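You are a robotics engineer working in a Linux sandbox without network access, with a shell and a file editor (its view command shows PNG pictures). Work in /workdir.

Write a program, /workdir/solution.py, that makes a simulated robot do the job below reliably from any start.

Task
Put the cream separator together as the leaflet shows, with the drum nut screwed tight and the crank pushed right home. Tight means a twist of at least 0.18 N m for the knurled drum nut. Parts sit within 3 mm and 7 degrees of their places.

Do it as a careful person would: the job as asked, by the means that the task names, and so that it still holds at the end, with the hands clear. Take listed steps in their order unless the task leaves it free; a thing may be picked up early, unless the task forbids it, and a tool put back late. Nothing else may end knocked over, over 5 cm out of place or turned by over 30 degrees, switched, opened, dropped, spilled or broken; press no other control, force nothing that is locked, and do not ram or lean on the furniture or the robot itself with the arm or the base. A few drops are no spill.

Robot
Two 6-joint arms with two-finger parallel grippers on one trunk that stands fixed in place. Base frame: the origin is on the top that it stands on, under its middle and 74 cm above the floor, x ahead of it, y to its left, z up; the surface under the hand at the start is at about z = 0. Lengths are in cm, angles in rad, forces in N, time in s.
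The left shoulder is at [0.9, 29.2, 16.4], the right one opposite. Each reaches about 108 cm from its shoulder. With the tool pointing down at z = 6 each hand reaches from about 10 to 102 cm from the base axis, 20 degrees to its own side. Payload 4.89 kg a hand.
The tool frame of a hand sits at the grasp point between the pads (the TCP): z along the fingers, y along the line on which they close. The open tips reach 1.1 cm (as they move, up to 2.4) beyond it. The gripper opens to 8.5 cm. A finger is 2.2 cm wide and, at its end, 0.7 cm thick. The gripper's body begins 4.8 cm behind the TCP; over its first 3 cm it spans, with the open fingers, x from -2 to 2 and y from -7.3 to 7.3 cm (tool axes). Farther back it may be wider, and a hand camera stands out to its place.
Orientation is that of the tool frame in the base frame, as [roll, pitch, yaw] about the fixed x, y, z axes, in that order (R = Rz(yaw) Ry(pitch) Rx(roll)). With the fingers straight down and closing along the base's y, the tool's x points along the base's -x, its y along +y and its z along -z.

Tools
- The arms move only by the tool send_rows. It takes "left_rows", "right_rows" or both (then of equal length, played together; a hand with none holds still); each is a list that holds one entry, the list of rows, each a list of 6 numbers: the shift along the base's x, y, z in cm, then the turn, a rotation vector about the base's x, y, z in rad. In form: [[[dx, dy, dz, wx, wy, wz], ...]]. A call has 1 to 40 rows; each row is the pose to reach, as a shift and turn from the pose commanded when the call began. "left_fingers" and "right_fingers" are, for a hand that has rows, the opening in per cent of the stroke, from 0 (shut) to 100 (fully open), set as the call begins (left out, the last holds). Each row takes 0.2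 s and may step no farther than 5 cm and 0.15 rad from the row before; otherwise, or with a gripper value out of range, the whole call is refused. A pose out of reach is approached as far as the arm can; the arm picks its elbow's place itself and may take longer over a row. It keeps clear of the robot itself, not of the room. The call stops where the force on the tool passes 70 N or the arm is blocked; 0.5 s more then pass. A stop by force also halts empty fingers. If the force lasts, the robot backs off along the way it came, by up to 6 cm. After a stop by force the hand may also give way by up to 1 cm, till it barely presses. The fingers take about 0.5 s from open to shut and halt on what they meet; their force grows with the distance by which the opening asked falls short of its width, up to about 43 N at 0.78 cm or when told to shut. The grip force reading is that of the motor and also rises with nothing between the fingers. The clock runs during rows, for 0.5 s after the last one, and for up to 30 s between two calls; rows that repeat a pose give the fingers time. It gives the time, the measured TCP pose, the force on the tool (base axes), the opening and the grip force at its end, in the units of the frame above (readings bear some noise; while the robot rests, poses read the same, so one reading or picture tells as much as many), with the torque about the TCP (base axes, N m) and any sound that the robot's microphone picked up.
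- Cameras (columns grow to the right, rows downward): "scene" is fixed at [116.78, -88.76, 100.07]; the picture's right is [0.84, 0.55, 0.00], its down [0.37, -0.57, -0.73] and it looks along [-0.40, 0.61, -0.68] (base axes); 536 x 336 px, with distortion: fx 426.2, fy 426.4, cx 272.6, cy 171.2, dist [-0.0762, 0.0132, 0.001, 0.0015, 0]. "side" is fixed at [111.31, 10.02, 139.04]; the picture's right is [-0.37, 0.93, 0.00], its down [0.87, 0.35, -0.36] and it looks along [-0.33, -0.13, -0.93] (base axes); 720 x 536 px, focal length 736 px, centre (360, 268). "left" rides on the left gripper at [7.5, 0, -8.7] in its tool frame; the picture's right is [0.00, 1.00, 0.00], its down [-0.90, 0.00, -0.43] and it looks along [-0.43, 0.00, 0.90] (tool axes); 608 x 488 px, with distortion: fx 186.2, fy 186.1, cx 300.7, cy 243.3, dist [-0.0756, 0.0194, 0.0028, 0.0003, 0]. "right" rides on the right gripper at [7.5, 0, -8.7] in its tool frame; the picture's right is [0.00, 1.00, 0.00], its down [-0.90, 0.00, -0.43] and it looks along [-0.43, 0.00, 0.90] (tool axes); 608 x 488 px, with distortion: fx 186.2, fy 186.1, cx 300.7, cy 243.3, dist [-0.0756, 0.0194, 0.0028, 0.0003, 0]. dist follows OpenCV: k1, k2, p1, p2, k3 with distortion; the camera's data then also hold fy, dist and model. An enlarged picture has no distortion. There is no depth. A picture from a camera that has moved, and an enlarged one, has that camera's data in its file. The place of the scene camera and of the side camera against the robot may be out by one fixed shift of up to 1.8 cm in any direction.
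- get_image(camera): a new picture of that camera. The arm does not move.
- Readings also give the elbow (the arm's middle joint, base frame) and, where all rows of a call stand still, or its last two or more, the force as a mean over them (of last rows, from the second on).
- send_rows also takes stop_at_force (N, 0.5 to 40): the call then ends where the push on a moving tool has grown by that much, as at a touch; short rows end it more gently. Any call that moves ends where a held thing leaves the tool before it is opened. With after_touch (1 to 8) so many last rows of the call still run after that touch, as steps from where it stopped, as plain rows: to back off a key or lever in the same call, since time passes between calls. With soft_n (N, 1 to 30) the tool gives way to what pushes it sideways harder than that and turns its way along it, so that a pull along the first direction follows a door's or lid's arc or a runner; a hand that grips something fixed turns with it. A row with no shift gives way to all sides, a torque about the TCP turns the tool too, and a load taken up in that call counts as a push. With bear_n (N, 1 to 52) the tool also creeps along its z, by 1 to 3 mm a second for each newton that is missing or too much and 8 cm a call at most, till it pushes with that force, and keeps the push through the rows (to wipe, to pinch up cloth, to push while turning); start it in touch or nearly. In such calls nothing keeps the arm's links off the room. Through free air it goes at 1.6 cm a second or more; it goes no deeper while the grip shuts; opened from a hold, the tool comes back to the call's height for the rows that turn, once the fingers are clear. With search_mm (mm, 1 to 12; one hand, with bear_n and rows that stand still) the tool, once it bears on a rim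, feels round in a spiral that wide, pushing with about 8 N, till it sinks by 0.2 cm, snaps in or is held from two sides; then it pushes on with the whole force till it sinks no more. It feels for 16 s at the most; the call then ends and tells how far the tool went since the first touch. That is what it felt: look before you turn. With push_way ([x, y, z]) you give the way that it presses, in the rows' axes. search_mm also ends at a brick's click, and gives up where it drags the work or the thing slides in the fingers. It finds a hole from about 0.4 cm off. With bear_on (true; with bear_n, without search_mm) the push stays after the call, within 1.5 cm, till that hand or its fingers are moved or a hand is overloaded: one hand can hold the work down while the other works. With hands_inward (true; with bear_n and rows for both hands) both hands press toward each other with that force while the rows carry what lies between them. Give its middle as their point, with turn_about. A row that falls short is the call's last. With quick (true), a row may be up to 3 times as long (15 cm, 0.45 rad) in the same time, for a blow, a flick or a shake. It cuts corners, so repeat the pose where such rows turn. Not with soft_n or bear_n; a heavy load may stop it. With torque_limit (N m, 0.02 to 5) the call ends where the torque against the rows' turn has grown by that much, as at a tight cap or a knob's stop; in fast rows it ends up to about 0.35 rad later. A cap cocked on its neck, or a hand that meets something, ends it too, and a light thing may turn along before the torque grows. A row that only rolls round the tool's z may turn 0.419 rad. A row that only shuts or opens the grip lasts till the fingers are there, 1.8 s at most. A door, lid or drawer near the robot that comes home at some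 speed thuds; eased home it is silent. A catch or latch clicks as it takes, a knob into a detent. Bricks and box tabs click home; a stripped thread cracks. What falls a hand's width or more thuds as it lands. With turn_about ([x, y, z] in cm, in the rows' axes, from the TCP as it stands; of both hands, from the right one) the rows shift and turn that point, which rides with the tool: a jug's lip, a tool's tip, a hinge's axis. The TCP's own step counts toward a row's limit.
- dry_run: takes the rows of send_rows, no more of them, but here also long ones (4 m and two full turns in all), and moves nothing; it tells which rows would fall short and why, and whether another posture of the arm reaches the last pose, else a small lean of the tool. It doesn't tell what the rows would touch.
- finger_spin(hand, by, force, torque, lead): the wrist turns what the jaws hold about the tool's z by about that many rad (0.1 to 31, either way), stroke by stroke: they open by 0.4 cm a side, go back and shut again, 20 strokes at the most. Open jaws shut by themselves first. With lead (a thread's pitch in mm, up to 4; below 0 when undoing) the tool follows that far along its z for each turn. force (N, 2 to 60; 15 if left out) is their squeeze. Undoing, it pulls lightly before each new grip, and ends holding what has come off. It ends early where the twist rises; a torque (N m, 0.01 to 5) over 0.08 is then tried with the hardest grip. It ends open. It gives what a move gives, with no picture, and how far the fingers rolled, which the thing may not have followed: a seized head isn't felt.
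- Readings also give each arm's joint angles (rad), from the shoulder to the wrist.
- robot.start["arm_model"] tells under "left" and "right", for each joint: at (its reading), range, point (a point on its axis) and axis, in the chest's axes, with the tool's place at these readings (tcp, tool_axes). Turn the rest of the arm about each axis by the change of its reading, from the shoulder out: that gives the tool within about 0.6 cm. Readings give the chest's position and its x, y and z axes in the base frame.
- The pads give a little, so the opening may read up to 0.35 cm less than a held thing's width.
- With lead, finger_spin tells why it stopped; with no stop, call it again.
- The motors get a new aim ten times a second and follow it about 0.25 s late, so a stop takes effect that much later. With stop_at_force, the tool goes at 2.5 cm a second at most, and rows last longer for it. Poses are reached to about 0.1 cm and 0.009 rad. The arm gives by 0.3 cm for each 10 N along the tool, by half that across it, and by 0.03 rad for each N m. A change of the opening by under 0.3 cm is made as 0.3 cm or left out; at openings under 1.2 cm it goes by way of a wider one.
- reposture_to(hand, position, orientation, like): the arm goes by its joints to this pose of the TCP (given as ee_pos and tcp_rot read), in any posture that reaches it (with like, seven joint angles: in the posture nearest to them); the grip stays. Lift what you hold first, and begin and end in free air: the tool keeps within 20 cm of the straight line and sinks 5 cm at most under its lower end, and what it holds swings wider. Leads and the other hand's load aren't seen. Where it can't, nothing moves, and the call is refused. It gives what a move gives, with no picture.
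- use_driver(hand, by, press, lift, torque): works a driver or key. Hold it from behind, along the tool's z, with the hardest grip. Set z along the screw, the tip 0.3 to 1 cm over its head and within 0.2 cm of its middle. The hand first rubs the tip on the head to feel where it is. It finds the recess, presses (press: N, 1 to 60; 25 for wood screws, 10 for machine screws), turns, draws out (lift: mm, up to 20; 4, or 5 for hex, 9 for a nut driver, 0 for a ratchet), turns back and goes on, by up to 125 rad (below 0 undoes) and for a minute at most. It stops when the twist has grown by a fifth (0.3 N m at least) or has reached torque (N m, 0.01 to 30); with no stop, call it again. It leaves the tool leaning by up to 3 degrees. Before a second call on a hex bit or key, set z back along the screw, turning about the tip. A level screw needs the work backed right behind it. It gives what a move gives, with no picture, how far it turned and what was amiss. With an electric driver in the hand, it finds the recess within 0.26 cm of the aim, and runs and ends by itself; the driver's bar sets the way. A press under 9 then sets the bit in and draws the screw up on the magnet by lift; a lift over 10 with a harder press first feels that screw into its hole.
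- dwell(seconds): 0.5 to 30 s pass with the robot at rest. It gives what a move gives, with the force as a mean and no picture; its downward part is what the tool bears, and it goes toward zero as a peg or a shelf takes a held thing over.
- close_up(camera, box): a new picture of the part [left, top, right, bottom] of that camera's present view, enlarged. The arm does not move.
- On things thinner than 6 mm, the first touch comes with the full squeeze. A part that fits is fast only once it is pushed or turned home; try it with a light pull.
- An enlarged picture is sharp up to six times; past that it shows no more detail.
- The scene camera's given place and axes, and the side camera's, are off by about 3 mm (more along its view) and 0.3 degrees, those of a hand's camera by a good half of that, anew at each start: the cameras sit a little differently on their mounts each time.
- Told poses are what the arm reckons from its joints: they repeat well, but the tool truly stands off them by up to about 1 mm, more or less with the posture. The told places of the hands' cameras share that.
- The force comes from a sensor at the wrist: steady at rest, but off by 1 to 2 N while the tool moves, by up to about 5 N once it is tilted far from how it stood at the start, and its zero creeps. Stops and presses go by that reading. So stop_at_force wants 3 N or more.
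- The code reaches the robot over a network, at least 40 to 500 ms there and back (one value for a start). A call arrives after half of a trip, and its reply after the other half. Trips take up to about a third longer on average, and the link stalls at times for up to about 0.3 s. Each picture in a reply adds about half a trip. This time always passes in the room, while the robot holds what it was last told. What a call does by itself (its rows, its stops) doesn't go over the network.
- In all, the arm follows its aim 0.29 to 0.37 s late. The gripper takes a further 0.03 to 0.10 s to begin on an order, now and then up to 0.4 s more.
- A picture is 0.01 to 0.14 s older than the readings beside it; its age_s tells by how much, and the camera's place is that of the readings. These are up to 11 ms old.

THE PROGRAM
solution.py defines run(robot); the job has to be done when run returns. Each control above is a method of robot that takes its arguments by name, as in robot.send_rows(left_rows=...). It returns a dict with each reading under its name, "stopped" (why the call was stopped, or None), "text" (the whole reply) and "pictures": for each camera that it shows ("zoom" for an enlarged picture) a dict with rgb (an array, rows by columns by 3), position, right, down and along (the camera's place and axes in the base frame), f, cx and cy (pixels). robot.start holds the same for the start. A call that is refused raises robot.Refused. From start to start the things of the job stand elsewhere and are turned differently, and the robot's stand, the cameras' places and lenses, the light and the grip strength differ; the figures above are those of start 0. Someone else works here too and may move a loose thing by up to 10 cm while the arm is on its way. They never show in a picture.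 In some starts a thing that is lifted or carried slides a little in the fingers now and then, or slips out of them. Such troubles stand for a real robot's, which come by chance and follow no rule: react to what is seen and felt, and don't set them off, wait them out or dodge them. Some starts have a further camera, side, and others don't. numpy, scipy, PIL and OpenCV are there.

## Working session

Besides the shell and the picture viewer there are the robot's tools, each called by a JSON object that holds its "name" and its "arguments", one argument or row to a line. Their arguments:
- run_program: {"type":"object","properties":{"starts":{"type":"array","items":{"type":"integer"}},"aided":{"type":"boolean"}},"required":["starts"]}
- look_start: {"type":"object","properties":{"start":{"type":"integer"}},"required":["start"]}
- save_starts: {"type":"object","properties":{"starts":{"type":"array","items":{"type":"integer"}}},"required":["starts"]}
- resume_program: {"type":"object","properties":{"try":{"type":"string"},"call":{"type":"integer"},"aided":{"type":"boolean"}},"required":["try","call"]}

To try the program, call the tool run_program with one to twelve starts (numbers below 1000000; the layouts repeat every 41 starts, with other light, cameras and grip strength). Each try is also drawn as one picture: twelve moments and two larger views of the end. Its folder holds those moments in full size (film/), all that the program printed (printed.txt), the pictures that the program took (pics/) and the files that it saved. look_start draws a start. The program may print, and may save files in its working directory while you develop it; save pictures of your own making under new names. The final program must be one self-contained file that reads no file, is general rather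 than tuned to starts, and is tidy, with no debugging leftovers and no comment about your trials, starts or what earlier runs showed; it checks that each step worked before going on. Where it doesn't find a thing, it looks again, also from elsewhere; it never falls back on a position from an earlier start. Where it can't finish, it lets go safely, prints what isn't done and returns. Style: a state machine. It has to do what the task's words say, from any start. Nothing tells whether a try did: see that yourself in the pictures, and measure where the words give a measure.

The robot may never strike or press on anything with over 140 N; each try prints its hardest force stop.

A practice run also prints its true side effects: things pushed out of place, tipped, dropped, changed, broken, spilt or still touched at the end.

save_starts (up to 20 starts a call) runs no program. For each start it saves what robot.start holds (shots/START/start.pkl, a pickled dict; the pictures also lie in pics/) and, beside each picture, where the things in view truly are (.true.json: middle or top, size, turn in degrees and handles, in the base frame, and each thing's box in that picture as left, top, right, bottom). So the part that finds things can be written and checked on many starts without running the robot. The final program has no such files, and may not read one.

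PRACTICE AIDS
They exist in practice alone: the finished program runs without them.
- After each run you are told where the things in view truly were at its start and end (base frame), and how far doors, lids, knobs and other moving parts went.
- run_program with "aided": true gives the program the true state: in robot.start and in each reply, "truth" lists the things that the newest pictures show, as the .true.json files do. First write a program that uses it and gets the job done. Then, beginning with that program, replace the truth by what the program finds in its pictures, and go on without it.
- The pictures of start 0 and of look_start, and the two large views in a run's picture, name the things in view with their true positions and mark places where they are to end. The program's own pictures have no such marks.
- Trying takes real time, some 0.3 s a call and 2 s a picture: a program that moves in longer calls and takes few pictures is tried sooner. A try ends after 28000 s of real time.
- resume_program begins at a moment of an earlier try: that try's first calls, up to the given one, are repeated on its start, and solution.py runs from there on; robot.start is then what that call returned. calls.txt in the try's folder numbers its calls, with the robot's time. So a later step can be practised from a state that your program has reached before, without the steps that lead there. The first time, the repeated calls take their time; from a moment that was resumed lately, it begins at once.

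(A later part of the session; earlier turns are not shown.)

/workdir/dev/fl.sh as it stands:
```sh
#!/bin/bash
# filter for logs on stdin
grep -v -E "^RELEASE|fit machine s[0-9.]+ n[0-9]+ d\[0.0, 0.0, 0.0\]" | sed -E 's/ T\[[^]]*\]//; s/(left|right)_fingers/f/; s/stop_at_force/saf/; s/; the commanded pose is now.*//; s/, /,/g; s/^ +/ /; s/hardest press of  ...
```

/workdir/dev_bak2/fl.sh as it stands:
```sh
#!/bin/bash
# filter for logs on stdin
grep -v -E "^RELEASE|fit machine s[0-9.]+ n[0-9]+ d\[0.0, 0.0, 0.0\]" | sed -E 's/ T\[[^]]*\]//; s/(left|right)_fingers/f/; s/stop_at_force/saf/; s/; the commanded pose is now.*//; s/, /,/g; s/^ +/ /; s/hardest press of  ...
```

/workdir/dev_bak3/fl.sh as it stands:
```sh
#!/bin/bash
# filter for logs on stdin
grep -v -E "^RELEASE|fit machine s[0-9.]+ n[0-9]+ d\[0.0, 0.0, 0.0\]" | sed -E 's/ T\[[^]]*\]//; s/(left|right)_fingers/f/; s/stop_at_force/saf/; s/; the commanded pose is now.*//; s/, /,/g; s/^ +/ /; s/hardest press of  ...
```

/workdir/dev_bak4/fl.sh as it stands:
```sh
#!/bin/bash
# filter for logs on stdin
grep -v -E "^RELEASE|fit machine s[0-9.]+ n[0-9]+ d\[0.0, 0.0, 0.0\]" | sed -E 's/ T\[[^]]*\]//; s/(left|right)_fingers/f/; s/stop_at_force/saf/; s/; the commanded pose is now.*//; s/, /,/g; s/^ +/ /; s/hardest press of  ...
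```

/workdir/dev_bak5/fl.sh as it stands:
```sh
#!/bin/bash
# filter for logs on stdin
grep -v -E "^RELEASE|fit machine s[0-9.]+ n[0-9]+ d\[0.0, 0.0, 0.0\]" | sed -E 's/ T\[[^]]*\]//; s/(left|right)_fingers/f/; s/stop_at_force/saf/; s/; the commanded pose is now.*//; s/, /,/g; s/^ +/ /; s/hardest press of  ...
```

{"name": "run_program", "arguments": {
  "starts": [1,2,4,5,6,8,9,10,11,14],
  "aided": true
}}

```text
start 1: the program ran to its end; ended at 1390 s after 477 calls; force stops 1, the hardest at 70 N; side effects: none; picture: runs/039_start1/film.png
truly, at the start (base frame, cm): separator stand middle [51.8, 15.2, 5.2], turned 11.0 degrees; drum bottom middle [34.4, -28.6, 5.7], turned 90.0 degrees; drum seal middle [34.4, -20.2, 1.9], turned 90.0 degrees; milk distributor middle [33.6, -13.4, 3.1], turned -90.0 degrees; cone disc middle [58.9, -34.3, 1.3], turned 152.0 degrees; cone disc middle [59.6, -20.2, 2.5], turned 90.0 degrees; cone disc middle [59.6, -11.8, 2.5], turned 90.0 degrees; cone disc middle [61.6, 2.7, 1.3], turned 76.0 degrees; cone disc middle [51.2, -28.6, 2.5], turned 90.0 degrees; cone disc middle [51.2, -20.2, 2.5], turned 90.0 degrees; cone disc middle [51.2, -11.8, 2.5], turned 90.0 degrees; brass cone middle [51.2, -3.4, 2.8], turned 90.0 degrees; drum hood middle [36.3, 13.7, 3.2], turned 82.0 degrees; milk float middle [42.8, -20.2, 1.8], turned 90.0 degrees; milk stopper middle [41.5, -14.5, 1.4], turned 63.0 degrees; separator crank middle [42.9, -3.5, 1.8], turned 90.0 degrees
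truly, at the end (base frame, cm): separator stand middle [51.8, 15.2, 5.2], turned 11.0 degrees; drum bottom middle [49.5, 14.8, 10.7], turned 98.0 degrees; drum seal middle [49.5, 14.8, 7.8], turned 147.0 degrees; milk distributor middle [49.5, 14.8, 10.3], turned -82.0 degrees; cone disc middle [49.6, 14.8, 11.8], turned -155.0 degrees; cone disc middle [49.6, 14.8, 10.9], turned 121.0 degrees; cone disc middle [49.6, 14.8, 9.4], turned 123.0 degrees; cone disc middle [49.6, 14.7, 10.4], turned 90.0 degrees; cone disc middle [49.6, 14.8, 11.3], turned 121.0 degrees; cone disc middle [49.5, 14.8, 9.9], turned 123.0 degrees; cone disc middle [49.5, 14.7, 8.9], turned 99.0 degrees; brass cone middle [49.5, 14.8, 12.6], turned 99.0 degrees; drum hood middle [49.5, 14.8, 11.1], turned 72.0 degrees; milk float middle [49.5, 14.7, 18.1], turned 123.0 degrees; milk stopper middle [49.5, 14.8, 23.5], turned -168.0 degrees; separator crank middle [61.3, 17.0, 4.9], turned 11.0 degrees
cone disc: it has left the fingers
cone disc: the fingers missed it
float chamber: it isn't where it was
crank: put down to be taken anew
The separator is put together.

start 2: the program ran to its end; ended at 1625 s after 534 calls; force stops 0; side effects: none; picture: runs/039_start2/film.png
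truly, at the start (base frame, cm): separator stand middle [59.7, 10.9, 5.2], turned 10.0 degrees; drum bottom middle [44.4, -28.6, 5.7], turned 90.0 degrees; drum seal middle [44.4, -20.2, 1.9], turned 90.0 degrees; milk distributor middle [44.4, -11.8, 3.1], turned 90.0 degrees; cone disc middle [69.6, -28.6, 2.5], turned 90.0 degrees; cone disc middle [69.6, -20.2, 2.5], turned 90.0 degrees; cone disc middle [69.6, -11.8, 2.5], turned 90.0 degrees; cone disc middle [61.2, -3.5, 2.5], turned 105.0 degrees; cone disc middle [61.2, -28.6, 2.5], turned 90.0 degrees; cone disc middle [61.2, -20.2, 2.5], turned 90.0 degrees; cone disc middle [61.2, -11.8, 2.5], turned 90.0 degrees; brass cone middle [69.1, 23.5, 1.1], turned 30.0 degrees; drum hood middle [44.4, -3.4, 4.0], turned 90.0 degrees; milk float middle [53.7, -19.7, 1.8], turned 147.0 degrees; milk stopper middle [54.6, -13.2, 1.4], turned -53.0 degrees; separator crank middle [52.9, -3.5, 1.8], turned 90.0 degrees
truly, at the end (base frame, cm): separator stand middle [59.7, 10.9, 5.2], turned 10.0 degrees; drum bottom middle [57.4, 10.5, 10.7], turned 96.0 degrees; drum seal middle [57.4, 10.5, 7.8], turned 156.0 degrees; milk distributor middle [57.4, 10.5, 10.3], turned 96.0 degrees; cone disc middle [57.4, 10.4, 11.8], turned 50.0 degrees; cone disc middle [57.3, 10.4, 10.9], turned 118.0 degrees; cone disc middle [57.4, 10.4, 8.9], turned 97.0 degrees; cone disc middle [57.4, 10.5, 9.9], turned 116.0 degrees; cone disc middle [57.4, 10.4, 11.3], turned 119.0 degrees; cone disc middle [57.4, 10.4, 10.4], turned 120.0 degrees; cone disc middle [57.4, 10.5, 9.4], turned -98.0 degrees; brass cone middle [57.4, 10.5, 12.6], turned 14.0 degrees; drum hood middle [57.4, 10.5, 11.1], turned 102.0 degrees; milk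 float middle [57.4, 10.7, 18.1], turned 178.0 degrees; milk stopper middle [57.4, 10.6, 23.5], turned -173.0 degrees; separator crank middle [69.3, 12.5, 4.9], turned 9.0 degrees
cone disc: it has left the fingers
cone disc: it isn't in its place
cone disc: it has left the fingers
stopper: put down to be taken anew
stopper: there is no room to take it
crank: put down to be taken anew
crank: put down to be taken anew
The separator is put together.

start 4: the program ran to its end; ended at 1635 s after 547 calls; force stops 0; side effects: none; picture: runs/039_start4/film.png
truly, at the start (base frame, cm): separator stand middle [53.6, 3.1, 5.2], turned 27.0 degrees; drum bottom middle [34.3, -40.8, 4.9], turned 111.0 degrees; drum seal middle [44.4, -35.2, 1.9], turned 90.0 degrees; milk distributor middle [37.0, -32.3, 2.3], turned 161.0 degrees; cone disc middle [73.9, -45.1, 1.6], turned 94.0 degrees; cone disc middle [69.6, -35.2, 2.5], turned 90.0 degrees; cone disc middle [69.6, -26.8, 2.5], turned 90.0 degrees; cone disc middle [71.8, 2.9, 0.8], turned -32.0 degrees; cone disc middle [62.7, -48.7, 1.4], turned -100.0 degrees; cone disc middle [61.2, -35.2, 2.5], turned 90.0 degrees; cone disc middle [61.2, -26.8, 2.5], turned 90.0 degrees; brass cone middle [63.0, -14.7, 1.9], turned -154.0 degrees; drum hood middle [44.4, -18.4, 4.0], turned 90.0 degrees; milk float middle [51.7, -34.2, 1.8], turned 172.0 degrees; milk stopper middle [72.8, -17.0, 1.4], turned 179.0 degrees; separator crank middle [52.9, -18.5, 1.8], turned 90.0 degrees
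truly, at the end (base frame, cm): separator stand middle [53.6, 3.1, 5.2], turned 27.0 degrees; drum bottom middle [51.6, 2.0, 10.7], turned -155.0 degrees; drum seal middle [51.6, 2.0, 7.8], turned 148.0 degrees; milk distributor middle [51.6, 2.1, 10.3], turned -174.0 degrees; cone disc middle [51.6, 2.1, 9.4], turned 141.0 degrees; cone disc middle [51.6, 2.1, 11.3], turned 114.0 degrees; cone disc middle [51.6, 2.1, 10.4], turned 113.0 degrees; cone disc middle [51.6, 2.1, 8.9], turned -30.0 degrees; cone disc middle [51.6, 2.1, 11.8], turned -50.0 degrees; cone disc middle [51.6, 2.1, 10.9], turned 115.0 degrees; cone disc middle [51.6, 2.1, 9.9], turned 118.0 degrees; brass cone middle [51.6, 2.1, 12.6], turned -130.0 degrees; drum hood middle [51.6, 2.0, 11.1], turned 112.0 degrees; milk float middle [51.7, 1.9, 18.1], turned -139.0 degrees; milk stopper middle [51.6, 2.1, 23.5], turned 31.0 degrees; separator crank middle [62.3, 7.6, 4.9], turned 27.0 degrees
drum bottom: it has left the fingers
cone disc: it has left the fingers
crank: put down to be taken anew
crank: it has left the fingers
The separator is put together.

start 5: the program ran to its end; ended at 2768 s after 834 calls; force stops 1, the hardest at 70 N; side effects: none; picture: runs/039_start5/film.png
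truly, at the start (base frame, cm): separator stand middle [49.6, 2.6, 5.2], turned 83.0 degrees; drum bottom middle [27.9, -33.1, 4.9], turned 157.0 degrees; drum seal middle [39.4, -30.2, 1.9], turned 90.0 degrees; milk distributor middle [41.2, -21.9, 3.1], turned 131.0 degrees; cone disc middle [69.4, -40.5, 1.5], turned 8.0 degrees; cone disc middle [64.6, -30.2, 2.5], turned 90.0 degrees; cone disc middle [64.6, -21.8, 2.5], turned 90.0 degrees; cone disc middle [62.9, 3.2, 0.8], turned 41.0 degrees; cone disc middle [56.2, -38.6, 2.5], turned 90.0 degrees; cone disc middle [56.2, -30.2, 2.5], turned 90.0 degrees; cone disc middle [56.2, -21.8, 2.5], turned 90.0 degrees; brass cone middle [56.2, -13.4, 2.8], turned 90.0 degrees; drum hood middle [39.4, -13.4, 4.0], turned 90.0 degrees; milk float middle [47.8, -30.2, 1.8], turned 90.0 degrees; milk stopper middle [68.3, -16.3, 1.3], turned -21.0 degrees; separator crank middle [47.9, -13.5, 1.8], turned 90.0 degrees
truly, at the end (base frame, cm): separator stand middle [49.6, 2.6, 5.2], turned 83.0 degrees; drum bottom middle [49.3, 0.3, 10.7], turned 85.0 degrees; drum seal middle [49.3, 0.3, 7.8], turned 25.0 degrees; milk distributor middle [49.4, 0.3, 10.3], turned -87.0 degrees; cone disc middle [69.7, -40.5, 1.5], turned 9.0 degrees; cone disc middle [64.6, -30.2, 2.5], turned 90.0 degrees; cone disc middle [39.6, 14.7, 0.8], turned -61.0 degrees; cone disc middle [49.4, 0.3, 9.9], turned 160.0 degrees; cone disc middle [56.2, -38.6, 2.5], turned 90.0 degrees; cone disc middle [49.4, 0.3, 8.9], turned -112.0 degrees; cone disc middle [49.4, 0.3, 9.4], turned -145.0 degrees; brass cone middle [56.4, -13.6, 3.2], turned 84.0 degrees; drum hood middle [39.4, -13.4, 4.0], turned 90.0 degrees; milk float middle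 [47.8, -30.2, 1.8], turned 90.0 degrees; milk stopper middle [68.3, -16.3, 1.3], turned -21.0 degrees; separator crank middle [47.9, -13.5, 1.8], turned 90.0 degrees
 doesn't go on
cone disc: put down to be taken anew
cone disc: it doesn't go on
cone disc: it doesn't go on
cone disc: it doesn't go on
cone disc: put down to be taken anew
cone disc: it doesn't go on
cone disc: it doesn't go on
cone disc: it doesn't go on
cone disc: put down to be taken anew
cone disc: it doesn't go on
cone disc: it doesn't go on
cone disc: it doesn't go on
cone disc: put down to be taken anew
cone disc: it doesn't go on
cone disc: it doesn't go on
cone disc: it doesn't go on
cone disc: put down to be taken anew
Not put on: cone disc, cone disc, cone disc, cone disc, cone disc, brass cone, hood, drum nut, steel spout, cream spout, float chamber, float, tank, stopper, crank

start 6: the program ran to its end; ended at 3032 s after 909 calls; force stops 0; side effects: sep tap on the floor; picture: runs/039_start6/film.png
truly, at the start (base frame, cm): separator stand middle [60.5, 2.7, 5.2], turned 96.0 degrees; drum bottom middle [44.4, -43.6, 5.7], turned 90.0 degrees; drum seal middle [44.4, -35.2, 1.9], turned 90.0 degrees; milk distributor middle [37.1, -29.7, 2.3], turned -17.0 degrees; cone disc middle [69.6, -43.6, 2.5], turned 90.0 degrees; cone disc middle [69.6, -35.2, 2.5], turned 90.0 degrees; cone disc middle [69.6, -26.8, 2.5], turned 90.0 degrees; cone disc middle [69.2, -12.9, 1.4], turned 89.0 degrees; cone disc middle [61.3, -47.5, 1.6], turned -40.0 degrees; cone disc middle [61.2, -35.2, 2.5], turned 90.0 degrees; cone disc middle [61.2, -26.8, 2.5], turned 90.0 degrees; brass cone middle [61.2, -18.4, 2.8], turned 90.0 degrees; drum hood middle [44.1, -2.5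, 3.2], turned -70.0 degrees; milk float middle [53.2, -39.0, 1.8], turned 143.0 degrees; milk stopper middle [55.2, -29.3, 1.4], turned -27.0 degrees; separator crank middle [52.9, -18.5, 1.8], turned 90.0 degrees
truly, at the end (base frame, cm): separator stand middle [60.5, 2.7, 5.2], turned 96.0 degrees; drum bottom middle [60.7, 0.4, 10.7], turned 93.0 degrees; drum seal middle [60.8, 0.4, 7.8], turned -163.0 degrees; milk distributor middle [60.8, 0.4, 10.3], turned -6.0 degrees; cone disc middle [60.8, 0.4, 8.9], turned 114.0 degrees; cone disc middle [60.8, 0.4, 10.9], turned 115.0 degrees; cone disc middle [60.7, 0.4, 9.9], turned 114.0 degrees; cone disc middle [60.8, 0.4, 11.3], turned 91.0 degrees; cone disc middle [60.8, 0.4, 11.8], turned 8.0 degrees; cone disc middle [60.7, 0.4, 10.4], turned 115.0 degrees; cone disc middle [60.8, 0.4, 9.4], turned 114.0 degrees; brass cone middle [60.8, 0.4, 12.6], turned 93.0 degrees; drum hood middle [60.8, 0.4, 11.1], turned -87.0 degrees; milk float middle [60.8, 0.4, 18.1], turned 170.0 degrees; milk stopper middle [157.1, -11.7, -73.4], turned 119.0 degrees; separator crank middle [52.7, -18.3, 1.8], turned 89.0 degrees
seal: the fingers missed it
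distributor: it has left the fingers
tank: it isn't where it was
stopper: there is no room to take it
stopper: it has left the fingers
stopper: not found
stopper: it isn't in its place
stopper: not found
stopper: it isn't in its place
stopper: not found
stopper: it isn't in its place
stopper: not found
stopper: it isn't in its place
stopper: not found
stopper: it isn't in its place
stopper: not found
Not put on: stopper, crank

start 8: the program ran to its end; ended at 1917 s after 615 calls; force stops 0; side effects: none; picture: runs/039_start8/film.png
truly, at the start (base frame, cm): separator stand middle [57.3, 11.4, 5.2], turned -93.0 degrees; drum bottom middle [27.6, -29.9, 4.9], turned 74.0 degrees; drum seal middle [40.6, -29.8, 1.9], turned 93.0 degrees; milk distributor middle [40.2, -21.4, 3.1], turned 93.0 degrees; cone disc middle [66.2, -36.9, 2.5], turned 93.0 degrees; cone disc middle [65.8, -28.5, 2.5], turned 93.0 degrees; cone disc middle [65.3, -20.1, 2.5], turned 93.0 degrees; cone disc middle [64.9, -11.7, 2.5], turned 93.0 degrees; cone disc middle [54.0, -36.2, 1.6], turned 4.0 degrees; cone disc middle [57.4, -28.9, 2.5], turned 93.0 degrees; cone disc middle [57.0, -20.5, 2.5], turned 93.0 degrees; brass cone middle [56.3, -8.2, 1.9], turned -164.0 degrees; drum hood middle [41.3, 6.9, 3.2], turned 52.0 degrees; milk float middle [50.1, -27.5, 1.8], turned 66.0 degrees; milk stopper middle [48.6, -21.0, 4.6], turned 93.0 degrees; separator crank middle [48.2, -12.7, 1.8], turned 93.0 degrees
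truly, at the end (base frame, cm): separator stand middle [57.3, 11.4, 5.2], turned -93.0 degrees; drum bottom middle [57.4, 13.7, 10.7], turned 84.0 degrees; drum seal middle [57.5, 13.6, 7.8], turned 7.0 degrees; milk distributor middle [57.4, 13.7, 10.3], turned 110.0 degrees; cone disc middle [57.5, 13.7, 11.8], turned 132.0 degrees; cone disc middle [57.4, 13.7, 8.9], turned 110.0 degrees; cone disc middle [57.4, 13.7, 10.4], turned 113.0 degrees; cone disc middle [57.4, 13.7, 9.4], turned 110.0 degrees; cone disc middle [57.5, 13.8, 11.3], turned 43.0 degrees; cone disc middle [57.4, 13.7, 10.9], turned 131.0 degrees; cone disc middle [57.4, 13.7, 9.9], turned 110.0 degrees; brass cone middle [57.5, 13.8, 12.6], turned -147.0 degrees; drum hood middle [57.5, 13.7, 11.1], turned 51.0 degrees; milk float middle [57.5, 13.7, 18.1], turned 107.0 degrees; milk stopper middle [57.5, 13.7, 23.5], turned 84.0 degrees; separator crank middle [56.7, 1.7, 4.9], turned -93.0 degrees
seal: the fingers missed it
seal: it has left the fingers
crank: it has left the fingers
crank: it has left the fingers
crank: put down to be taken anew
crank: put down to be taken anew
crank: it has left the fingers
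crank: put down to be taken anew
crank: put down to be taken anew
crank: it has left the fingers
crank: it doesn't sit in its place
The separator is put together.

start 9: the program ran to its end; ended at 2760 s after 850 calls; force stops 1, the hardest at 70 N; side effects: none; picture: runs/039_start9/film.png
truly, at the start (base frame, cm): separator stand middle [62.6, 0.8, 5.2], turned -26.0 degrees; drum bottom middle [44.4, -43.6, 5.7], turned 90.0 degrees; drum seal middle [44.4, -35.2, 1.9], turned 90.0 degrees; milk distributor middle [45.0, -28.4, 3.1], turned -91.0 degrees; cone disc middle [73.4, -45.7, 1.6], turned -41.0 degrees; cone disc middle [69.6, -35.2, 2.5], turned 90.0 degrees; cone disc middle [69.6, -26.8, 2.5], turned 90.0 degrees; cone disc middle [71.1, -14.5, 1.6], turned 166.0 degrees; cone disc middle [61.2, -43.6, 2.5], turned 90.0 degrees; cone disc middle [61.2, -35.2, 2.5], turned 90.0 degrees; cone disc middle [61.2, -26.8, 2.5], turned 90.0 degrees; brass cone middle [61.2, -18.4, 2.8], turned 90.0 degrees; drum hood middle [44.4, -18.4, 4.0], turned 90.0 degrees; milk float middle [53.4, -39.3, 1.8], turned 43.0 degrees; milk stopper middle [55.1, -29.7, 1.4], turned -3.0 degrees; separator crank middle [52.9, -18.5, 1.8], turned 90.0 degrees
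truly, at the end (base frame, cm): separator stand middle [63.3, 2.0, 5.2], turned -18.0 degrees; drum bottom middle [61.0, 2.6, 10.7], turned 73.0 degrees; drum seal middle [61.1, 2.6, 7.8], turned 63.0 degrees; milk distributor middle [61.1, 2.6, 10.3], turned -63.0 degrees; cone disc middle [61.1, 2.5, 11.4], turned 35.0 degrees; cone disc middle [61.1, 2.5, 10.4], turned 170.0 degrees; cone disc middle [61.1, 2.6, 9.9], turned 147.0 degrees; cone disc middle [61.1, 2.5, 11.9], turned 33.0 degrees; cone disc middle [61.1, 2.6, 10.9], turned 169.0 degrees; cone disc middle [61.1, 2.6, 8.9], turned 162.0 degrees; cone disc middle [61.1, 2.6, 9.4], turned 147.0 degrees; brass cone middle [61.0, 2.6, 12.7], turned -175.0 degrees; drum hood middle [61.1, 2.5, 11.2], turned -114.0 degrees; milk float middle [58.4, -2.0, 16.8], turned 74.0 degrees; milk stopper middle [68.7, -6.4, 0.6], turned 105.0 degrees; separator crank middle [72.6, -1.0, 4.9], turned -18.0 degrees
rs
brass cone: it isn't in its place
brass cone: put down to be taken anew
drum nut: no way to it
crank: there is no room to take it
crank: put down to be taken anew
crank: it isn't in its place
crank: the fingers missed it
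crank: the fingers missed it
crank: the fingers missed it
crank: there is no room to take it
crank: not found
crank: it isn't in its place
crank: the fingers missed it
crank: the fingers missed it
crank: the fingers missed it
crank: there is no room to take it
crank: not found
crank: it isn't in its place
crank: the fingers missed it
crank: the fingers missed it
crank: the fingers missed it
crank: there is no room to take it
crank: the fingers missed it
Not put on: crank

start 10: the program ran to its end; ended at 1970 s after 481 calls; force stops 0; side effects: none; picture: runs/039_start10/film.png
truly, at the start (base frame, cm): separator stand middle [54.9, -4.1, 5.2], turned -135.0 degrees; drum bottom middle [33.5, -36.4, 4.9], turned -66.0 degrees; drum seal middle [44.4, -40.2, 1.9], turned 90.0 degrees; milk distributor middle [46.4, -31.2, 3.1], turned 162.0 degrees; cone disc middle [74.6, -51.7, 1.3], turned 110.0 degrees; cone disc middle [69.6, -40.2, 2.5], turned 90.0 degrees; cone disc middle [69.6, -31.8, 2.5], turned 90.0 degrees; cone disc middle [69.6, -23.4, 2.5], turned 90.0 degrees; cone disc middle [60.0, -54.1, 1.4], turned -151.0 degrees; cone disc middle [61.2, -40.2, 2.5], turned 90.0 degrees; cone disc middle [61.2, -31.8, 2.5], turned 90.0 degrees; brass cone middle [71.1, 5.2, 1.1], turned 43.0 degrees; drum hood middle [44.4, -23.4, 4.0], turned 90.0 degrees; milk float middle [52.8, -40.2, 1.8], turned 90.0 degrees; milk stopper middle [54.4, -34.7, 1.4], turned 142.0 degrees; separator crank middle [52.9, -23.5, 1.8], turned 90.0 degrees
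truly, at the end (base frame, cm): separator stand middle [54.9, -4.1, 5.2], turned -135.0 degrees; drum bottom middle [56.6, -2.5, 10.7], turned -45.0 degrees; drum seal middle [56.5, -2.5, 7.8], turned 79.0 degrees; milk distributor middle [56.5, -2.5, 10.3], turned -175.0 degrees; cone disc middle [74.5, -51.8, 1.3], turned 112.0 degrees; cone disc middle [56.5, -2.5, 10.9], turned 135.0 degrees; cone disc middle [56.6, -2.4, 9.9], turned 112.0 degrees; cone disc middle [56.6, -2.5, 8.9], turned 112.0 degrees; cone disc middle [56.6, -2.5, 11.4], turned -82.0 degrees; cone disc middle [56.6, -2.5, 10.4], turned 135.0 degrees; cone disc middle [56.6, -2.4, 9.4], turned 112.0 degrees; brass cone middle [71.1, 5.2, 1.1], turned 43.0 degrees; drum hood middle [44.3, -23.4, 4.0], turned 90.0 degrees; milk float middle [52.7, -40.3, 1.8], turned 90.0 degrees; milk stopper middle [54.2, -34.8, 1.4], turned 142.0 degrees; separator crank middle [52.8, -23.5, 1.8], turned 90.0 degrees
disc: there is no room to take it
cone disc: there is no room to take it
cone disc: there is no room to take it
cone disc: there is no room to take it
cone disc: there is no room to take it
cone disc: there is no room to take it
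cone disc: there is no room to take it
cone disc: there is no room to take it
cone disc: there is no room to take it
cone disc: there is no room to take it
cone disc: there is no room to take it
cone disc: there is no room to take it
cone disc: there is no room to take it
cone disc: there is no room to take it
cone disc: there is no room to take it
Not put on: cone disc, brass cone, hood, drum nut, steel spout, cream spout, float chamber, float, tank, stopper, crank

start 11: the program ran to its end; ended at 1498 s after 512 calls; force stops 0; side effects: none; picture: runs/039_start11/film.png
truly, at the start (base frame, cm): separator stand middle [49.0, 17.6, 5.2], turned -64.0 degrees; drum bottom middle [28.1, -24.6, 4.9], turned 22.0 degrees; drum seal middle [39.4, -20.2, 1.9], turned 90.0 degrees; milk distributor middle [39.4, -11.8, 3.1], turned 90.0 degrees; cone disc middle [66.4, -33.4, 1.5], turned -20.0 degrees; cone disc middle [69.6, -19.3, 1.5], turned 31.0 degrees; cone disc middle [64.6, -11.8, 2.5], turned 90.0 degrees; cone disc middle [64.6, -3.4, 2.5], turned 90.0 degrees; cone disc middle [56.4, -32.6, 1.6], turned -28.0 degrees; cone disc middle [56.2, -20.2, 2.5], turned 90.0 degrees; cone disc middle [56.2, -11.8, 2.5], turned 90.0 degrees; brass cone middle [66.5, 19.2, 1.1], turned -147.0 degrees; drum hood middle [38.5, 0.0, 4.0], turned 47.0 degrees; milk float middle [46.8, -31.9, 1.8], turned 180.0 degrees; milk stopper middle [47.8, -11.8, 4.6], turned 90.0 degrees; separator crank middle [47.9, -3.5, 1.8], turned 90.0 degrees
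truly, at the end (base frame, cm): separator stand middle [49.0, 17.6, 5.2], turned -64.0 degrees; drum bottom middle [48.0, 19.6, 10.7], turned 22.0 degrees; drum seal middle [47.9, 19.6, 7.8], turned 98.0 degrees; milk distributor middle [47.9, 19.7, 10.3], turned 111.0 degrees; cone disc middle [47.9, 19.7, 11.8], turned 22.0 degrees; cone disc middle [47.9, 19.7, 11.3], turned 73.0 degrees; cone disc middle [48.0, 19.7, 10.4], turned 115.0 degrees; cone disc middle [47.9, 19.6, 9.4], turned 110.0 degrees; cone disc middle [48.0, 19.6, 8.9], turned 15.0 degrees; cone disc middle [48.0, 19.7, 10.9], turned 110.0 degrees; cone disc middle [47.9, 19.7, 9.9], turned 111.0 degrees; brass cone middle [48.0, 19.7, 12.6], turned -149.0 degrees; drum hood middle [47.9, 19.6, 11.1], turned 50.0 degrees; milk float middle [48.0, 19.7, 18.1], turned 127.0 degrees; milk stopper middle [48.0, 19.6, 23.5], turned 116.0 degrees; separator crank middle [53.2, 8.8, 4.9], turned -64.0 degrees
seal: the fingers missed it
drum nut: it has left the fingers
float: it has left the fingers
float: put down to be taken anew
crank: put down to be taken anew
crank: put down to be taken anew
The separator is put together.

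start 14: the program ran to its end; ended at 1305 s after 455 calls; force stops 0; side effects: none; picture: runs/039_start14/film.png
truly, at the start (base frame, cm): separator stand middle [55.2, 14.1, 5.2], turned 94.0 degrees; drum bottom middle [42.5, -28.4, 5.7], turned -99.0 degrees; drum seal middle [44.4, -20.2, 1.9], turned 90.0 degrees; milk distributor middle [46.9, -11.4, 3.1], turned 150.0 degrees; cone disc middle [69.6, -28.6, 2.5], turned 90.0 degrees; cone disc middle [69.6, -20.2, 2.5], turned 90.0 degrees; cone disc middle [69.6, -11.8, 2.5], turned 90.0 degrees; cone disc middle [67.2, 7.3, 0.8], turned 115.0 degrees; cone disc middle [58.3, -31.5, 1.6], turned 42.0 degrees; cone disc middle [61.2, -20.2, 2.5], turned 90.0 degrees; cone disc middle [61.2, -11.8, 2.5], turned 90.0 degrees; brass cone middle [69.0, 15.6, 1.1], turned -32.0 degrees; drum hood middle [44.4, -3.4, 4.0], turned 90.0 degrees; milk float middle [51.8, -19.3, 1.8], turned 53.0 degrees; milk stopper middle [52.8, -11.8, 4.6], turned 90.0 degrees; separator crank middle [52.9, -3.5, 1.8], turned 90.0 degrees
truly, at the end (base frame, cm): separator stand middle [55.2, 14.1, 5.2], turned 94.0 degrees; drum bottom middle [55.4, 11.8, 10.7], turned -88.0 degrees; drum seal middle [55.4, 11.7, 7.8], turned 101.0 degrees; milk distributor middle [55.4, 11.8, 10.3], turned 172.0 degrees; cone disc middle [55.3, 11.8, 11.3], turned 114.0 degrees; cone disc middle [55.4, 11.8, 10.9], turned 114.0 degrees; cone disc middle [55.4, 11.8, 9.9], turned 114.0 degrees; cone disc middle [55.3, 11.8, 8.9], turned 118.0 degrees; cone disc middle [55.4, 11.8, 11.8], turned 90.0 degrees; cone disc middle [55.4, 11.8, 10.4], turned 115.0 degrees; cone disc middle [55.4, 11.8, 9.4],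 turned 115.0 degrees; brass cone middle [55.3, 11.8, 12.6], turned -29.0 degrees; drum hood middle [55.4, 11.7, 11.1], turned 95.0 degrees; milk float middle [55.5, 11.8, 18.1], turned 79.0 degrees; milk stopper middle [55.5, 11.9, 23.5], turned -86.0 degrees; separator crank middle [54.5, 23.8, 4.9], turned 94.0 degrees
crank: put down to be taken anew
crank: put down to be taken anew
crank: it doesn't sit in its place
The separator is put together.
```

```bash
cd /workdir/dev; grep -n -E "^[a-z]|force on the tool|70 N" ../runs/039_start5/log.txt | cut -c1-200 | head -40
```

```text
68:    c82  {stop_at_force: 4.0} -> [37.16, -26.36, 3.68] w0.00 F[-0.2, -0.6, 0.8] T[0.09, -0.03, 0.01]  stopped in row 12 (right hand): the force on the tool passed its limit at 70 N (the readings ar
195:cone disc: it has left the fingers
231:cone disc: it doesn't sit in its place
244:cone disc: the fingers missed it
251:cone disc: it isn't where it was
302:cone disc: it doesn't go on
311:cone disc: it doesn't go on
320:cone disc: it doesn't go on
325:cone disc: put down to be taken anew
347:cone disc: it doesn't go on
356:cone disc: it doesn't go on
365:cone disc: it doesn't go on
370:cone disc: put down to be taken anew
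392:cone disc: it doesn't go on
401:cone disc: it doesn't go on
410:cone disc: it doesn't go on
415:cone disc: put down to be taken anew
437:cone disc: it doesn't go on
446:cone disc: it doesn't go on
455:cone disc: it doesn't go on
460:cone disc: put down to be taken anew
482:cone disc: it doesn't go on
491:cone disc: it doesn't go on
500:cone disc: it doesn't go on
505:cone disc: put down to be taken anew
522:cone disc: it has left the fingers
558:cone disc: it doesn't sit in its place
580:cone disc: it doesn't go on
589:cone disc: it doesn't go on
598:cone disc: it doesn't go on
603:cone disc: put down to be taken anew
625:cone disc: it doesn't go on
634:cone disc: it doesn't go on
643:cone disc: it doesn't go on
648:cone disc: put down to be taken anew
670:cone disc: it doesn't go on
679:cone disc: it doesn't go on
688:cone disc: it doesn't go on
694:cone disc: it has left the fingers
730:cone disc: it doesn't go on
```

View /workdir/runs/039_start5/film.png

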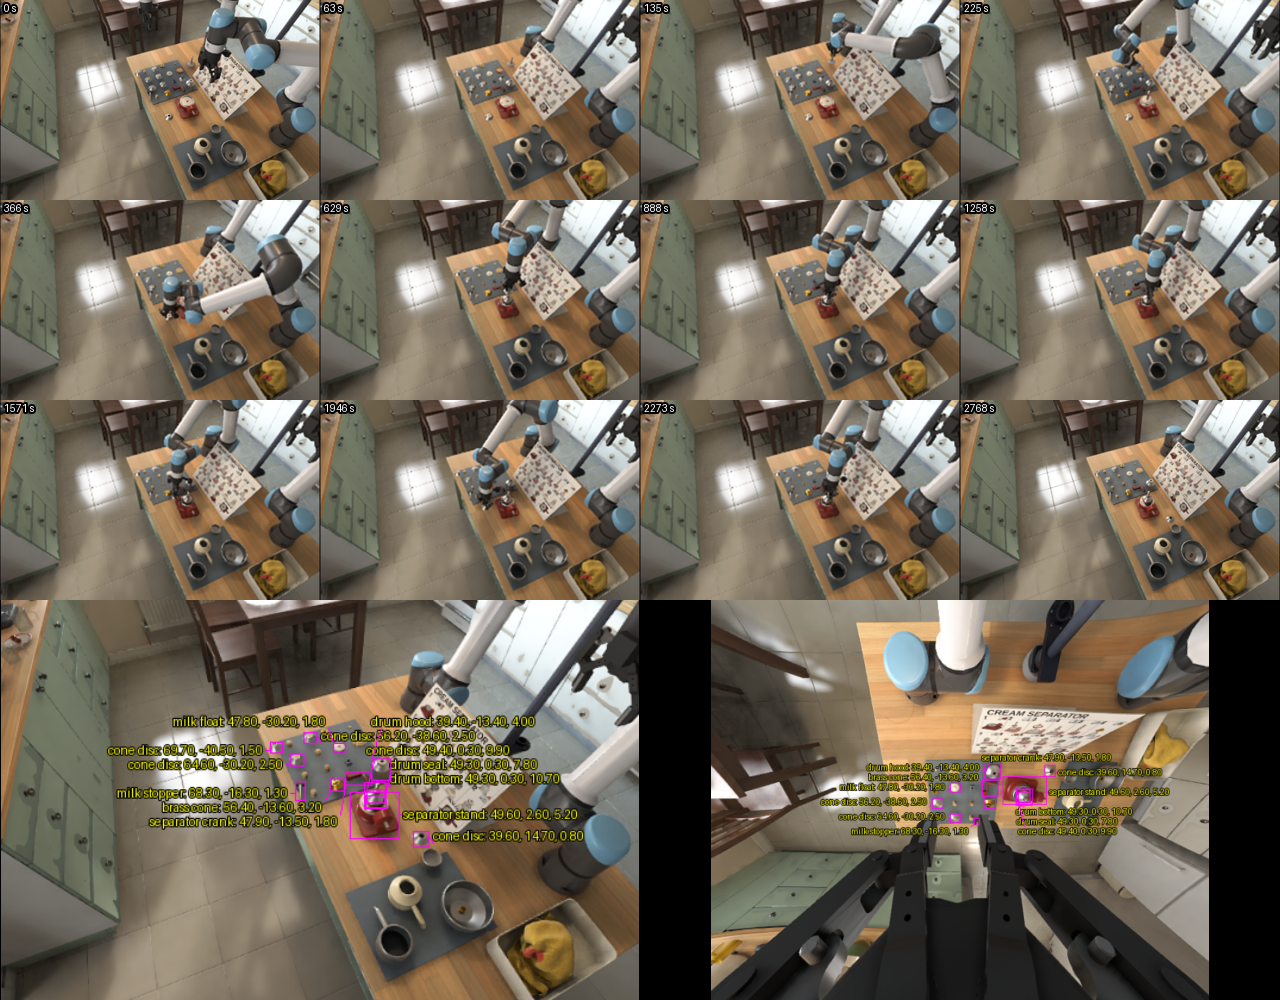

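```bash
cd /workdir/dev; sed -n '60,72p;176,302p' ../runs/039_start5/log.txt | grep -v "fit machine s0.[0-9]* n[0-9]* d\[0.0, 0.0, 0.0\]" | ./fl.sh | cut -c1-210
```

```text
 fit seal s0.82 n101 d[0.0,0.01,-0.01] -> [39.43,-30.19,1.69] y0 t0.0 err [0.03,0.01,-0.01] t0 #10
 plan right cost 3.96 lean 45 [41.64,-32.17,4.98] j [0.1,0.4,1.9,1.6,1.9,-0.3] cpu 3.0
TIP seal right t=177 c75
 c76  {f: 0.0} -> [41.64,-34.08,5.53] w0.00 F[-0.5,-0.1,1.3]  
 c77  {saf: 4.0} -> [41.65,-34.0,4.09] w0.00 F[-0.5,-0.2,1.0]  
 c78  {saf: 4.0} -> [41.32,-33.42,4.09] w0.00 F[0.2,-0.6,0.5]  
 c80  {f: 0.0} -> [37.31,-26.54,5.45] w0.00 F[0.4,-1.0,0.8]  
 c81  {saf: 4.0} -> [37.34,-26.51,4.63] w0.00 F[-0.4,-0.9,0.8]  
 c82  {saf: 4.0} -> [37.16,-26.36,3.68] w0.00 F[-0.2,-0.6,0.8]  stopped in row 12 (right hand): the force on the tool passed its limit at 70 N (the readings are from after the stop)
APPROACH seal right t=204 c83
 c84  {f: 15.29} -> [41.66,-32.18,8.87] w1.29 F[-0.8,-1.0,0.7]  
 fit seal s0.69 n101 d[-0.01,0.05,-0.03] -> [39.21,-29.78,1.67] y120 t16.3 err [-0.01,-0.03,0.07] t16 #11
 fit seal s0.62 n208 d[0.05,-0.03,-0.06] -> [39.26,-29.81,1.61] y120 t13.2 err [0.04,-0.07,0.0] t16 #12
 fit cone disc s0.59 n312 d[0.02,-0.02,-0.93] -> [49.46,0.35,8.56] y83 t0.2 err [0.06,0.05,-0.03] t0 #44
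CHOOSE cone disc right t=350 c145
 plan left cost 1.95 lean 0 [62.76,3.31,3.33] j [0.4,0.6,1.5,2.2,1.6,-1.2] cpu 1.0
APPROACH cone disc left t=357 c146
 c147  {f: 42.35} -> [62.79,3.38,7.4] w3.60 F[-0.2,0.4,0.3]  
 fit cone disc s0.73 n308 d[0.01,-0.06,-0.07] -> [62.76,3.24,-0.07] y-0 t0.2 err [-0.14,0.05,-0.07] t0 #47
 fit cone disc s0.72 n308 d[0.0,-0.01,-0.02] -> [62.76,3.27,-0.02] y-0 t0.0 err [-0.14,0.07,-0.01] t0 #48
 plan left cost 1.15 lean 0 [62.76,3.27,3.33] j [0.4,0.6,1.5,2.2,1.6,-1.2] cpu 0.7
GRIP cone disc left t=362 c148
 c149  {f: 42.35} -> [62.77,3.24,4.92] w3.60 F[-0.8,0.7,0.2]  
 c150  {saf: 4.0} -> [62.74,3.23,3.3] w3.60 F[-0.1,0.0,0.6]  
 c151  {f: 25.88} -> [62.76,3.25,3.5] w2.61 F[1.1,-0.8,4.8]  
CARRY cone disc left t=370 c152
 c153  {} -> [49.42,0.42,26.94] w2.19 F[0.0,-0.5,0.0] load [49.42,0.46,23.44] y-7 t0.4 heard: thud | stopped in row 13 (left hand): the held thing left the tool
 c154  {f: 25.88} -> [49.42,0.41,26.93] w2.19 F[-0.2,-0.3,0.4] load [49.42,0.45,23.43] y-7 t0.4 
 c155  {f: 42.35} -> [49.42,0.41,26.93] w3.60 F[-0.1,-0.3,0.4] load [49.42,0.45,23.43] y-7 t0.4 
 LOST at [49.4,0.4,24.2] stand [49.4,0.4]
cone disc: it has left the fingers
 plan left cost 0.08 lean 0 [49.43,0.35,12.49] j [0.5,0.4,1.7,2.1,1.6,-1.2] cpu 0.4
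INSPECT cone disc left t=378 c156
 c157  {f: 100.0} -> [49.44,0.38,22.84] w8.52 F[-0.1,0.6,0.4]  
 c159  {f: 100.0} -> [49.45,0.34,22.8] w8.52 F[0.2,0.0,1.2]  
 c161  {f: 100.0} -> [49.46,0.36,22.76] w8.52 F[-0.5,-0.1,0.5]  
 onlook 1 [0.36,-1.2,-0.49] s0.46 n669 cpu0.2
 fit cone disc s0.21 n770 d[-0.14,0.03,1.54] -> [49.3,0.4,10.53] y83 t0.7 err [0.1,-0.01,-0.36] t22 #49
 fit cone disc s0.23 n771 d[-0.14,0.03,1.11] -> [49.3,0.4,10.6] y83 t2.0 err [0.12,-0.02,-0.29] t22 #50
 fit cone disc s0.23 n772 d[-0.13,0.02,0.64] -> [49.31,0.39,10.63] y83 t2.2 err [0.13,-0.03,-0.27] t22 #51
 fit cone disc s0.59 n762 d[-0.59,0.21,1.53] -> [48.85,0.59,10.82] y81 t21.3 err [-0.09,0.06,-0.13] t22 #54
 fit cone disc s0.46 n1005 d[0.0,0.0,0.0] -> [48.85,0.59,10.82] y81 t21.3 err [-0.09,0.06,-0.13] t22 #55
 fit cone disc s0.59 n762 d[-0.59,0.21,0.93] -> [48.85,0.59,10.82] y81 t21.3 err [-0.09,0.06,-0.13] t22 #56
 fit cone disc s0.46 n1005 d[0.0,0.0,0.0] -> [48.85,0.59,10.82] y81 t21.3 err [-0.09,0.06,-0.13] t22 #57
 fit cone disc s0.59 n762 d[-0.59,0.21,0.33] -> [48.85,0.59,10.82] y81 t21.3 err [-0.09,0.06,-0.13] t22 #58
 fit cone disc s0.46 n1005 d[0.0,0.0,0.0] -> [48.85,0.59,10.82] y81 t21.3 err [-0.09,0.06,-0.13] t22 #59
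 fit cone disc s0.59 n762 d[-0.59,0.21,-0.27] -> [48.85,0.59,10.82] y81 t21.3 err [-0.09,0.06,-0.13] t22 #60
 fit cone disc s0.46 n1005 d[0.0,0.0,0.0] -> [48.85,0.59,10.82] y81 t21.3 err [-0.09,0.06,-0.13] t22 #61
 fit cone disc s0.59 n762 d[-0.59,0.21,-0.87] -> [48.85,0.59,10.82] y81 t21.3 err [-0.09,0.06,-0.13] t22 #62
 fit cone disc s0.46 n1005 d[0.0,0.0,0.0] -> [48.85,0.59,10.82] y81 t21.3 err [-0.09,0.06,-0.13] t22 #63
 fit cone disc s0.59 n761 d[-0.59,0.21,-1.47] -> [48.85,0.59,10.82] y82 t21.3 err [-0.09,0.06,-0.13] t22 #64
 fit cone disc s0.46 n1002 d[0.0,0.0,0.0] -> [48.85,0.59,10.82] y82 t21.3 err [-0.09,0.06,-0.13] t22 #65
 fit cone disc s0.12 n890 d[-0.3,0.11,-0.84] -> [49.14,0.48,12.05] y84 t17.0 err [0.1,0.25,1.12] t22 #66
 fit cone disc s0.11 n1052 d[0.0,0.0,0.0] -> [49.14,0.48,12.05] y84 t17.0 err [0.1,0.25,1.12] t22 #67
 fit cone disc s0.07 n965 d[0.36,-0.18,0.14] -> [49.8,0.19,13.64] y83 t10.1 err [0.72,-0.29,2.73] t22 #68
 fit cone disc s0.06 n1043 d[0.0,0.0,0.0] -> [49.8,0.19,13.64] y83 t10.1 err [0.72,-0.29,2.73] t22 #69
 fit cone disc s0.07 n1021 d[0.27,-0.23,-0.07] -> [49.71,0.14,14.02] y83 t13.2 err [0.67,-0.34,3.11] t22 #70
 fit cone disc s0.07 n1038 d[0.0,0.0,0.0] -> [49.71,0.14,14.02] y83 t13.2 err [0.67,-0.34,3.11] t22 #71
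 fit cone disc s0.06 n1032 d[-0.11,0.21,0.1] -> [49.33,0.58,14.79] y83 t9.9 err [0.12,0.04,3.89] t22 #72
 fit cone disc s0.06 n1032 d[0.0,0.0,0.0] -> [49.33,0.58,14.79] y83 t9.9 err [0.12,0.04,3.89] t22 #73
 fit cone disc s0.07 n1034 d[-0.01,0.15,-0.31] -> [49.43,0.52,14.98] y83 t9.7 err [0.09,0.11,4.07] t22 #74
 fit cone disc s0.06 n1032 d[0.0,0.0,0.0] -> [49.43,0.52,14.98] y83 t9.7 err [0.09,0.11,4.07] t22 #75
 fit cone disc s0.07 n1018 d[0.12,-0.16,-0.7] -> [49.56,0.22,15.19] y84 t18.3 err [0.13,-0.29,4.26] t22 #76
 fit cone disc s0.05 n1014 d[0.0,0.0,0.0] -> [49.56,0.22,15.19] y84 t18.3 err [0.13,-0.29,4.26] t22 #77
cone disc: it doesn't sit in its place
CHOOSE cone disc left t=390 c163
 plan left cost 1.43 lean 21 [49.94,0.06,13.92] j [0.5,0.5,1.4,1.5,1.5,0.1] cpu 0.5
APPROACH cone disc left t=390 c163
 c164  {f: 42.35} -> [51.29,-0.57,17.78] w3.60 F[-0.3,0.9,-0.3]  
 fit cone disc s0.69 n246 d[-0.05,0.02,0.1] -> [48.79,0.61,10.92] y82 t21.4 err [-0.14,0.08,-0.03] t22 #78
 fit cone disc s0.67 n491 d[0.01,-0.03,-0.09] -> [48.81,0.58,10.83] y82 t21.1 err [-0.13,0.05,-0.12] t22 #79
 plan left cost 1.40 lean 21 [49.89,0.06,13.93] j [0.5,0.5,1.4,1.5,1.5,0.1] cpu 0.9
GRIP cone disc left t=407 c167
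 c168  {f: 42.35} -> [50.4,-0.14,15.42] w3.60 F[0.0,1.2,-0.2]  
 c169  {saf: 4.0} -> [49.91,0.07,13.94] w3.60 F[0.9,1.1,0.0]  
 c170  {f: 25.88} -> [49.91,0.07,13.93] w2.19 F[0.7,1.1,-0.2]  
 c171  {f: 42.35} -> [49.91,0.07,13.93] w3.60 F[0.8,1.1,-0.2]  
cone disc: the fingers missed it
CHOOSE cone disc left t=420 c172
 plan left cost 1.97 lean 21 [49.89,0.06,13.93] j [0.5,0.5,1.4,1.5,1.5,-0.4] cpu 0.7
APPROACH cone disc left t=420 c172
 c173  {f: 42.35} -> [51.18,-0.57,17.72] w3.60 F[1.4,0.6,-0.4]  
 fit cone disc s0.28 n231 d[0.29,-0.08,-0.11] -> [49.09,0.5,10.72] y81 t16.5 err [-0.03,0.06,1.6] t0 #80
 fit cone disc s0.22 n464 d[-0.11,-0.11,1.06] -> [48.98,0.39,11.79] y80 t24.6 err [-0.45,-0.22,2.62] t0 #81
cone disc: it isn't where it was
 plan left cost 1.97 lean 21 [49.89,0.06,13.93] j [0.5,0.5,1.4,1.5,1.5,-0.4] cpu 7.1
HUNT cone disc left t=430 c176
 c177  {f: 100.0} -> [48.9,0.09,27.46] w8.52 F[0.1,0.2,1.0]  
 c179  {f: 100.0} -> [48.88,0.09,27.47] w8.52 F[-0.6,0.5,0.4]  
 c181  {f: 100.0} -> [48.85,0.09,27.49] w8.52 F[-0.4,0.4,-0.1]  
 recheck stopper gone 0.26
 locate L1 cone disc cpu20: [50.74,1.51,17.74] y-89 t117.8 0.29 err [0.7,1.2,7.5] t0; [51.09,3.07,17.06] y90 t62.6 0.28 err [2.5,2.8,7.5] t0; [50.79,2.36,17.65] y90 t62.5 0.27 err [2.2,2.1,8
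 c183  {f: 100.0} -> [50.34,1.52,25.11] w8.52 F[-0.9,0.1,-0.1]  
 c185  {f: 100.0} -> [50.33,1.48,25.03] w8.52 F[-1.5,-0.3,0.1]  
 c187  {f: 100.0} -> [50.38,1.45,25.01] w8.52 F[-1.0,0.3,-0.5]  
 fit cone disc s0.17 n951 d[-0.05,-0.49,0.41] -> [50.69,1.02,18.15] y-90 t117.3 err [0.67,0.72,7.88] t0 #82
 fit cone disc s0.17 n953 d[0.0,0.0,0.0] -> [50.69,1.02,18.15] y-90 t117.3 err [0.67,0.72,7.88] t0 #83
 fit cone disc s0.18 n837 d[0.23,0.02,-0.08] -> [51.32,3.09,16.98] y89 t63.0 err [2.73,2.78,7.44] t0 #84
 fit cone disc s0.18 n835 d[0.0,0.0,0.0] -> [51.32,3.09,16.98] y89 t63.0 err [2.73,2.78,7.44] t0 #85
 fit cone disc s0.18 n852 d[0.49,0.14,-0.6] -> [51.28,2.5,17.05] y88 t63.2 err [2.7,2.2,7.51] t0 #86
 fit cone disc s0.18 n850 d[0.0,0.0,0.0] -> [51.28,2.5,17.05] y88 t63.2 err [2.7,2.2,7.51] t0 #87
 locate L2 stopper cpu70: [52.57,0.83,11.49] y-90 t22.8 0.25 err [-17.2,17.1,13.6] t89; [49.81,-1.81,10.49] y-99 t23.1 0.20 err [-19.3,15.7,12.6] t89; [51.9,4.66,16.36] y-91 t25.6 0.20 err [
 c189  {f: 100.0} -> [51.03,0.74,23.63] w8.52 F[-0.5,0.4,0.0]  
 c191  {f: 100.0} -> [50.98,0.78,23.69] w8.52 F[-0.2,-0.1,-0.2]  
 c193  {f: 100.0} -> [50.99,0.77,23.65] w8.52 F[-0.1,0.2,0.5]  
 fit stopper s0.19 n473 d[-1.19,-0.18,-0.91] -> [51.38,0.65,10.59] y-97 t23.0 err [-18.3,17.43,12.74] t89 #88
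 fit stopper s0.18 n478 d[0.0,0.0,0.0] -> [51.38,0.65,10.59] y-97 t23.0 err [-18.3,17.43,12.74] t89 #89
 c195  {f: 100.0} -> [48.87,0.05,22.98] w8.52 F[0.0,-0.6,-0.4]  
 c197  {f: 100.0} -> [48.82,0.06,23.12] w8.52 F[0.1,-0.1,-0.2]  
 c199  {f: 100.0} -> [48.77,0.09,23.01] w8.52 F[-0.2,-0.1,0.8]  
 fit stopper s0.22 n381 d[-0.1,0.68,1.01] -> [51.28,1.33,11.6] y-100 t27.7 err [-18.44,18.65,13.62] t89 #90
 fit stopper s0.21 n389 d[0.0,0.0,0.0] -> [51.28,1.33,11.6] y-100 t27.7 err [-18.44,18.65,13.62] t89 #91
 fit stopper s0.14 n442 d[-0.22,0.93,0.52] -> [49.58,-0.88,11.01] y-101 t18.4 err [-19.19,16.5,13.27] t89 #92
 fit stopper s0.13 n499 d[0.0,0.0,0.0] -> [49.58,-0.88,11.01] y-101 t18.4 err [-19.19,16.5,13.27] t89 #93
CHOOSE cone disc left t=538 c200
 plan right cost 2.00 lean 1 [64.66,-21.69,4.84] j [0.1,0.5,1.8,2.3,1.6,0.1] cpu 1.0
APPROACH cone disc right t=553 c201
 c202  {f: 42.35} -> [64.65,-21.71,8.9] w3.60 F[-0.5,0.1,0.4]  
 fit cone disc s0.75 n291 d[0.0,-0.06,0.13] -> [64.7,-21.75,1.64] y-0 t0.1 err [0.1,0.05,-0.05] t0 #94
 fit cone disc s0.74 n292 d[0.0,-0.0,-0.01] -> [64.67,-21.75,1.69] y-0 t0.0 err [0.07,0.05,-0.0] t0 #95
 plan right cost 1.33 lean 0 [64.67,-21.75,5.02] j [0.1,0.5,1.8,2.2,1.6,1.7] cpu 0.6
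GRIP cone disc right t=557 c203
 c204  {f: 42.35} -> [64.62,-21.7,6.57] w3.60 F[-0.3,-0.1,0.8]  
 c205  {saf: 4.0} -> [64.66,-21.8,5.08] w3.60 F[-0.7,0.0,0.9]  
 c206  {f: 25.88} -> [64.72,-21.78,5.24] w2.61 F[-1.8,-0.4,4.0]  
CARRY cone disc right t=568 c207
 plan right cost 0.08 lean 0 [49.49,0.35,12.54] j [0.5,0.4,1.7,2.1,1.6,1.8] cpu 0.3
AIM cone disc right t=573 c208
 fit machine s0.39 n829 d[-0.02,-0.01,0.05] -> [49.42,0.36,-0.05] y83 t0.0  #96
 onlook 1 [0.39,-1.16,-0.45] s0.42 n602 cpu0.1
 fit cone disc s0.67 n333 d[0.17,0.03,-0.03] -> [49.58,0.39,16.6] y15 t0.7 err [0.09,0.1,-0.09] t0 #97
INSERT cone disc right t=573 c211
 c212  {saf: 4.0} -> [49.36,0.32,13.14] w2.61 F[-0.5,0.3,0.7] load [49.51,0.38,9.56] y15 t0.4 
 c213  {bear_n: 8.0,search_mm: 3.0} -> [49.51,0.41,13.15] w2.61 F[-1.4,-0.4,8.2] load [49.62,0.47,9.57] y16 t0.2 the right tool went since the first touch: [0.14,0.12,0.01]
 c214  {saf: 6.0} -> [49.52,0.37,13.17] w2.61 F[-2.8,-0.4,1.2] load [49.65,0.44,9.59] y14 t0.2 
cone disc: it doesn't go on
```

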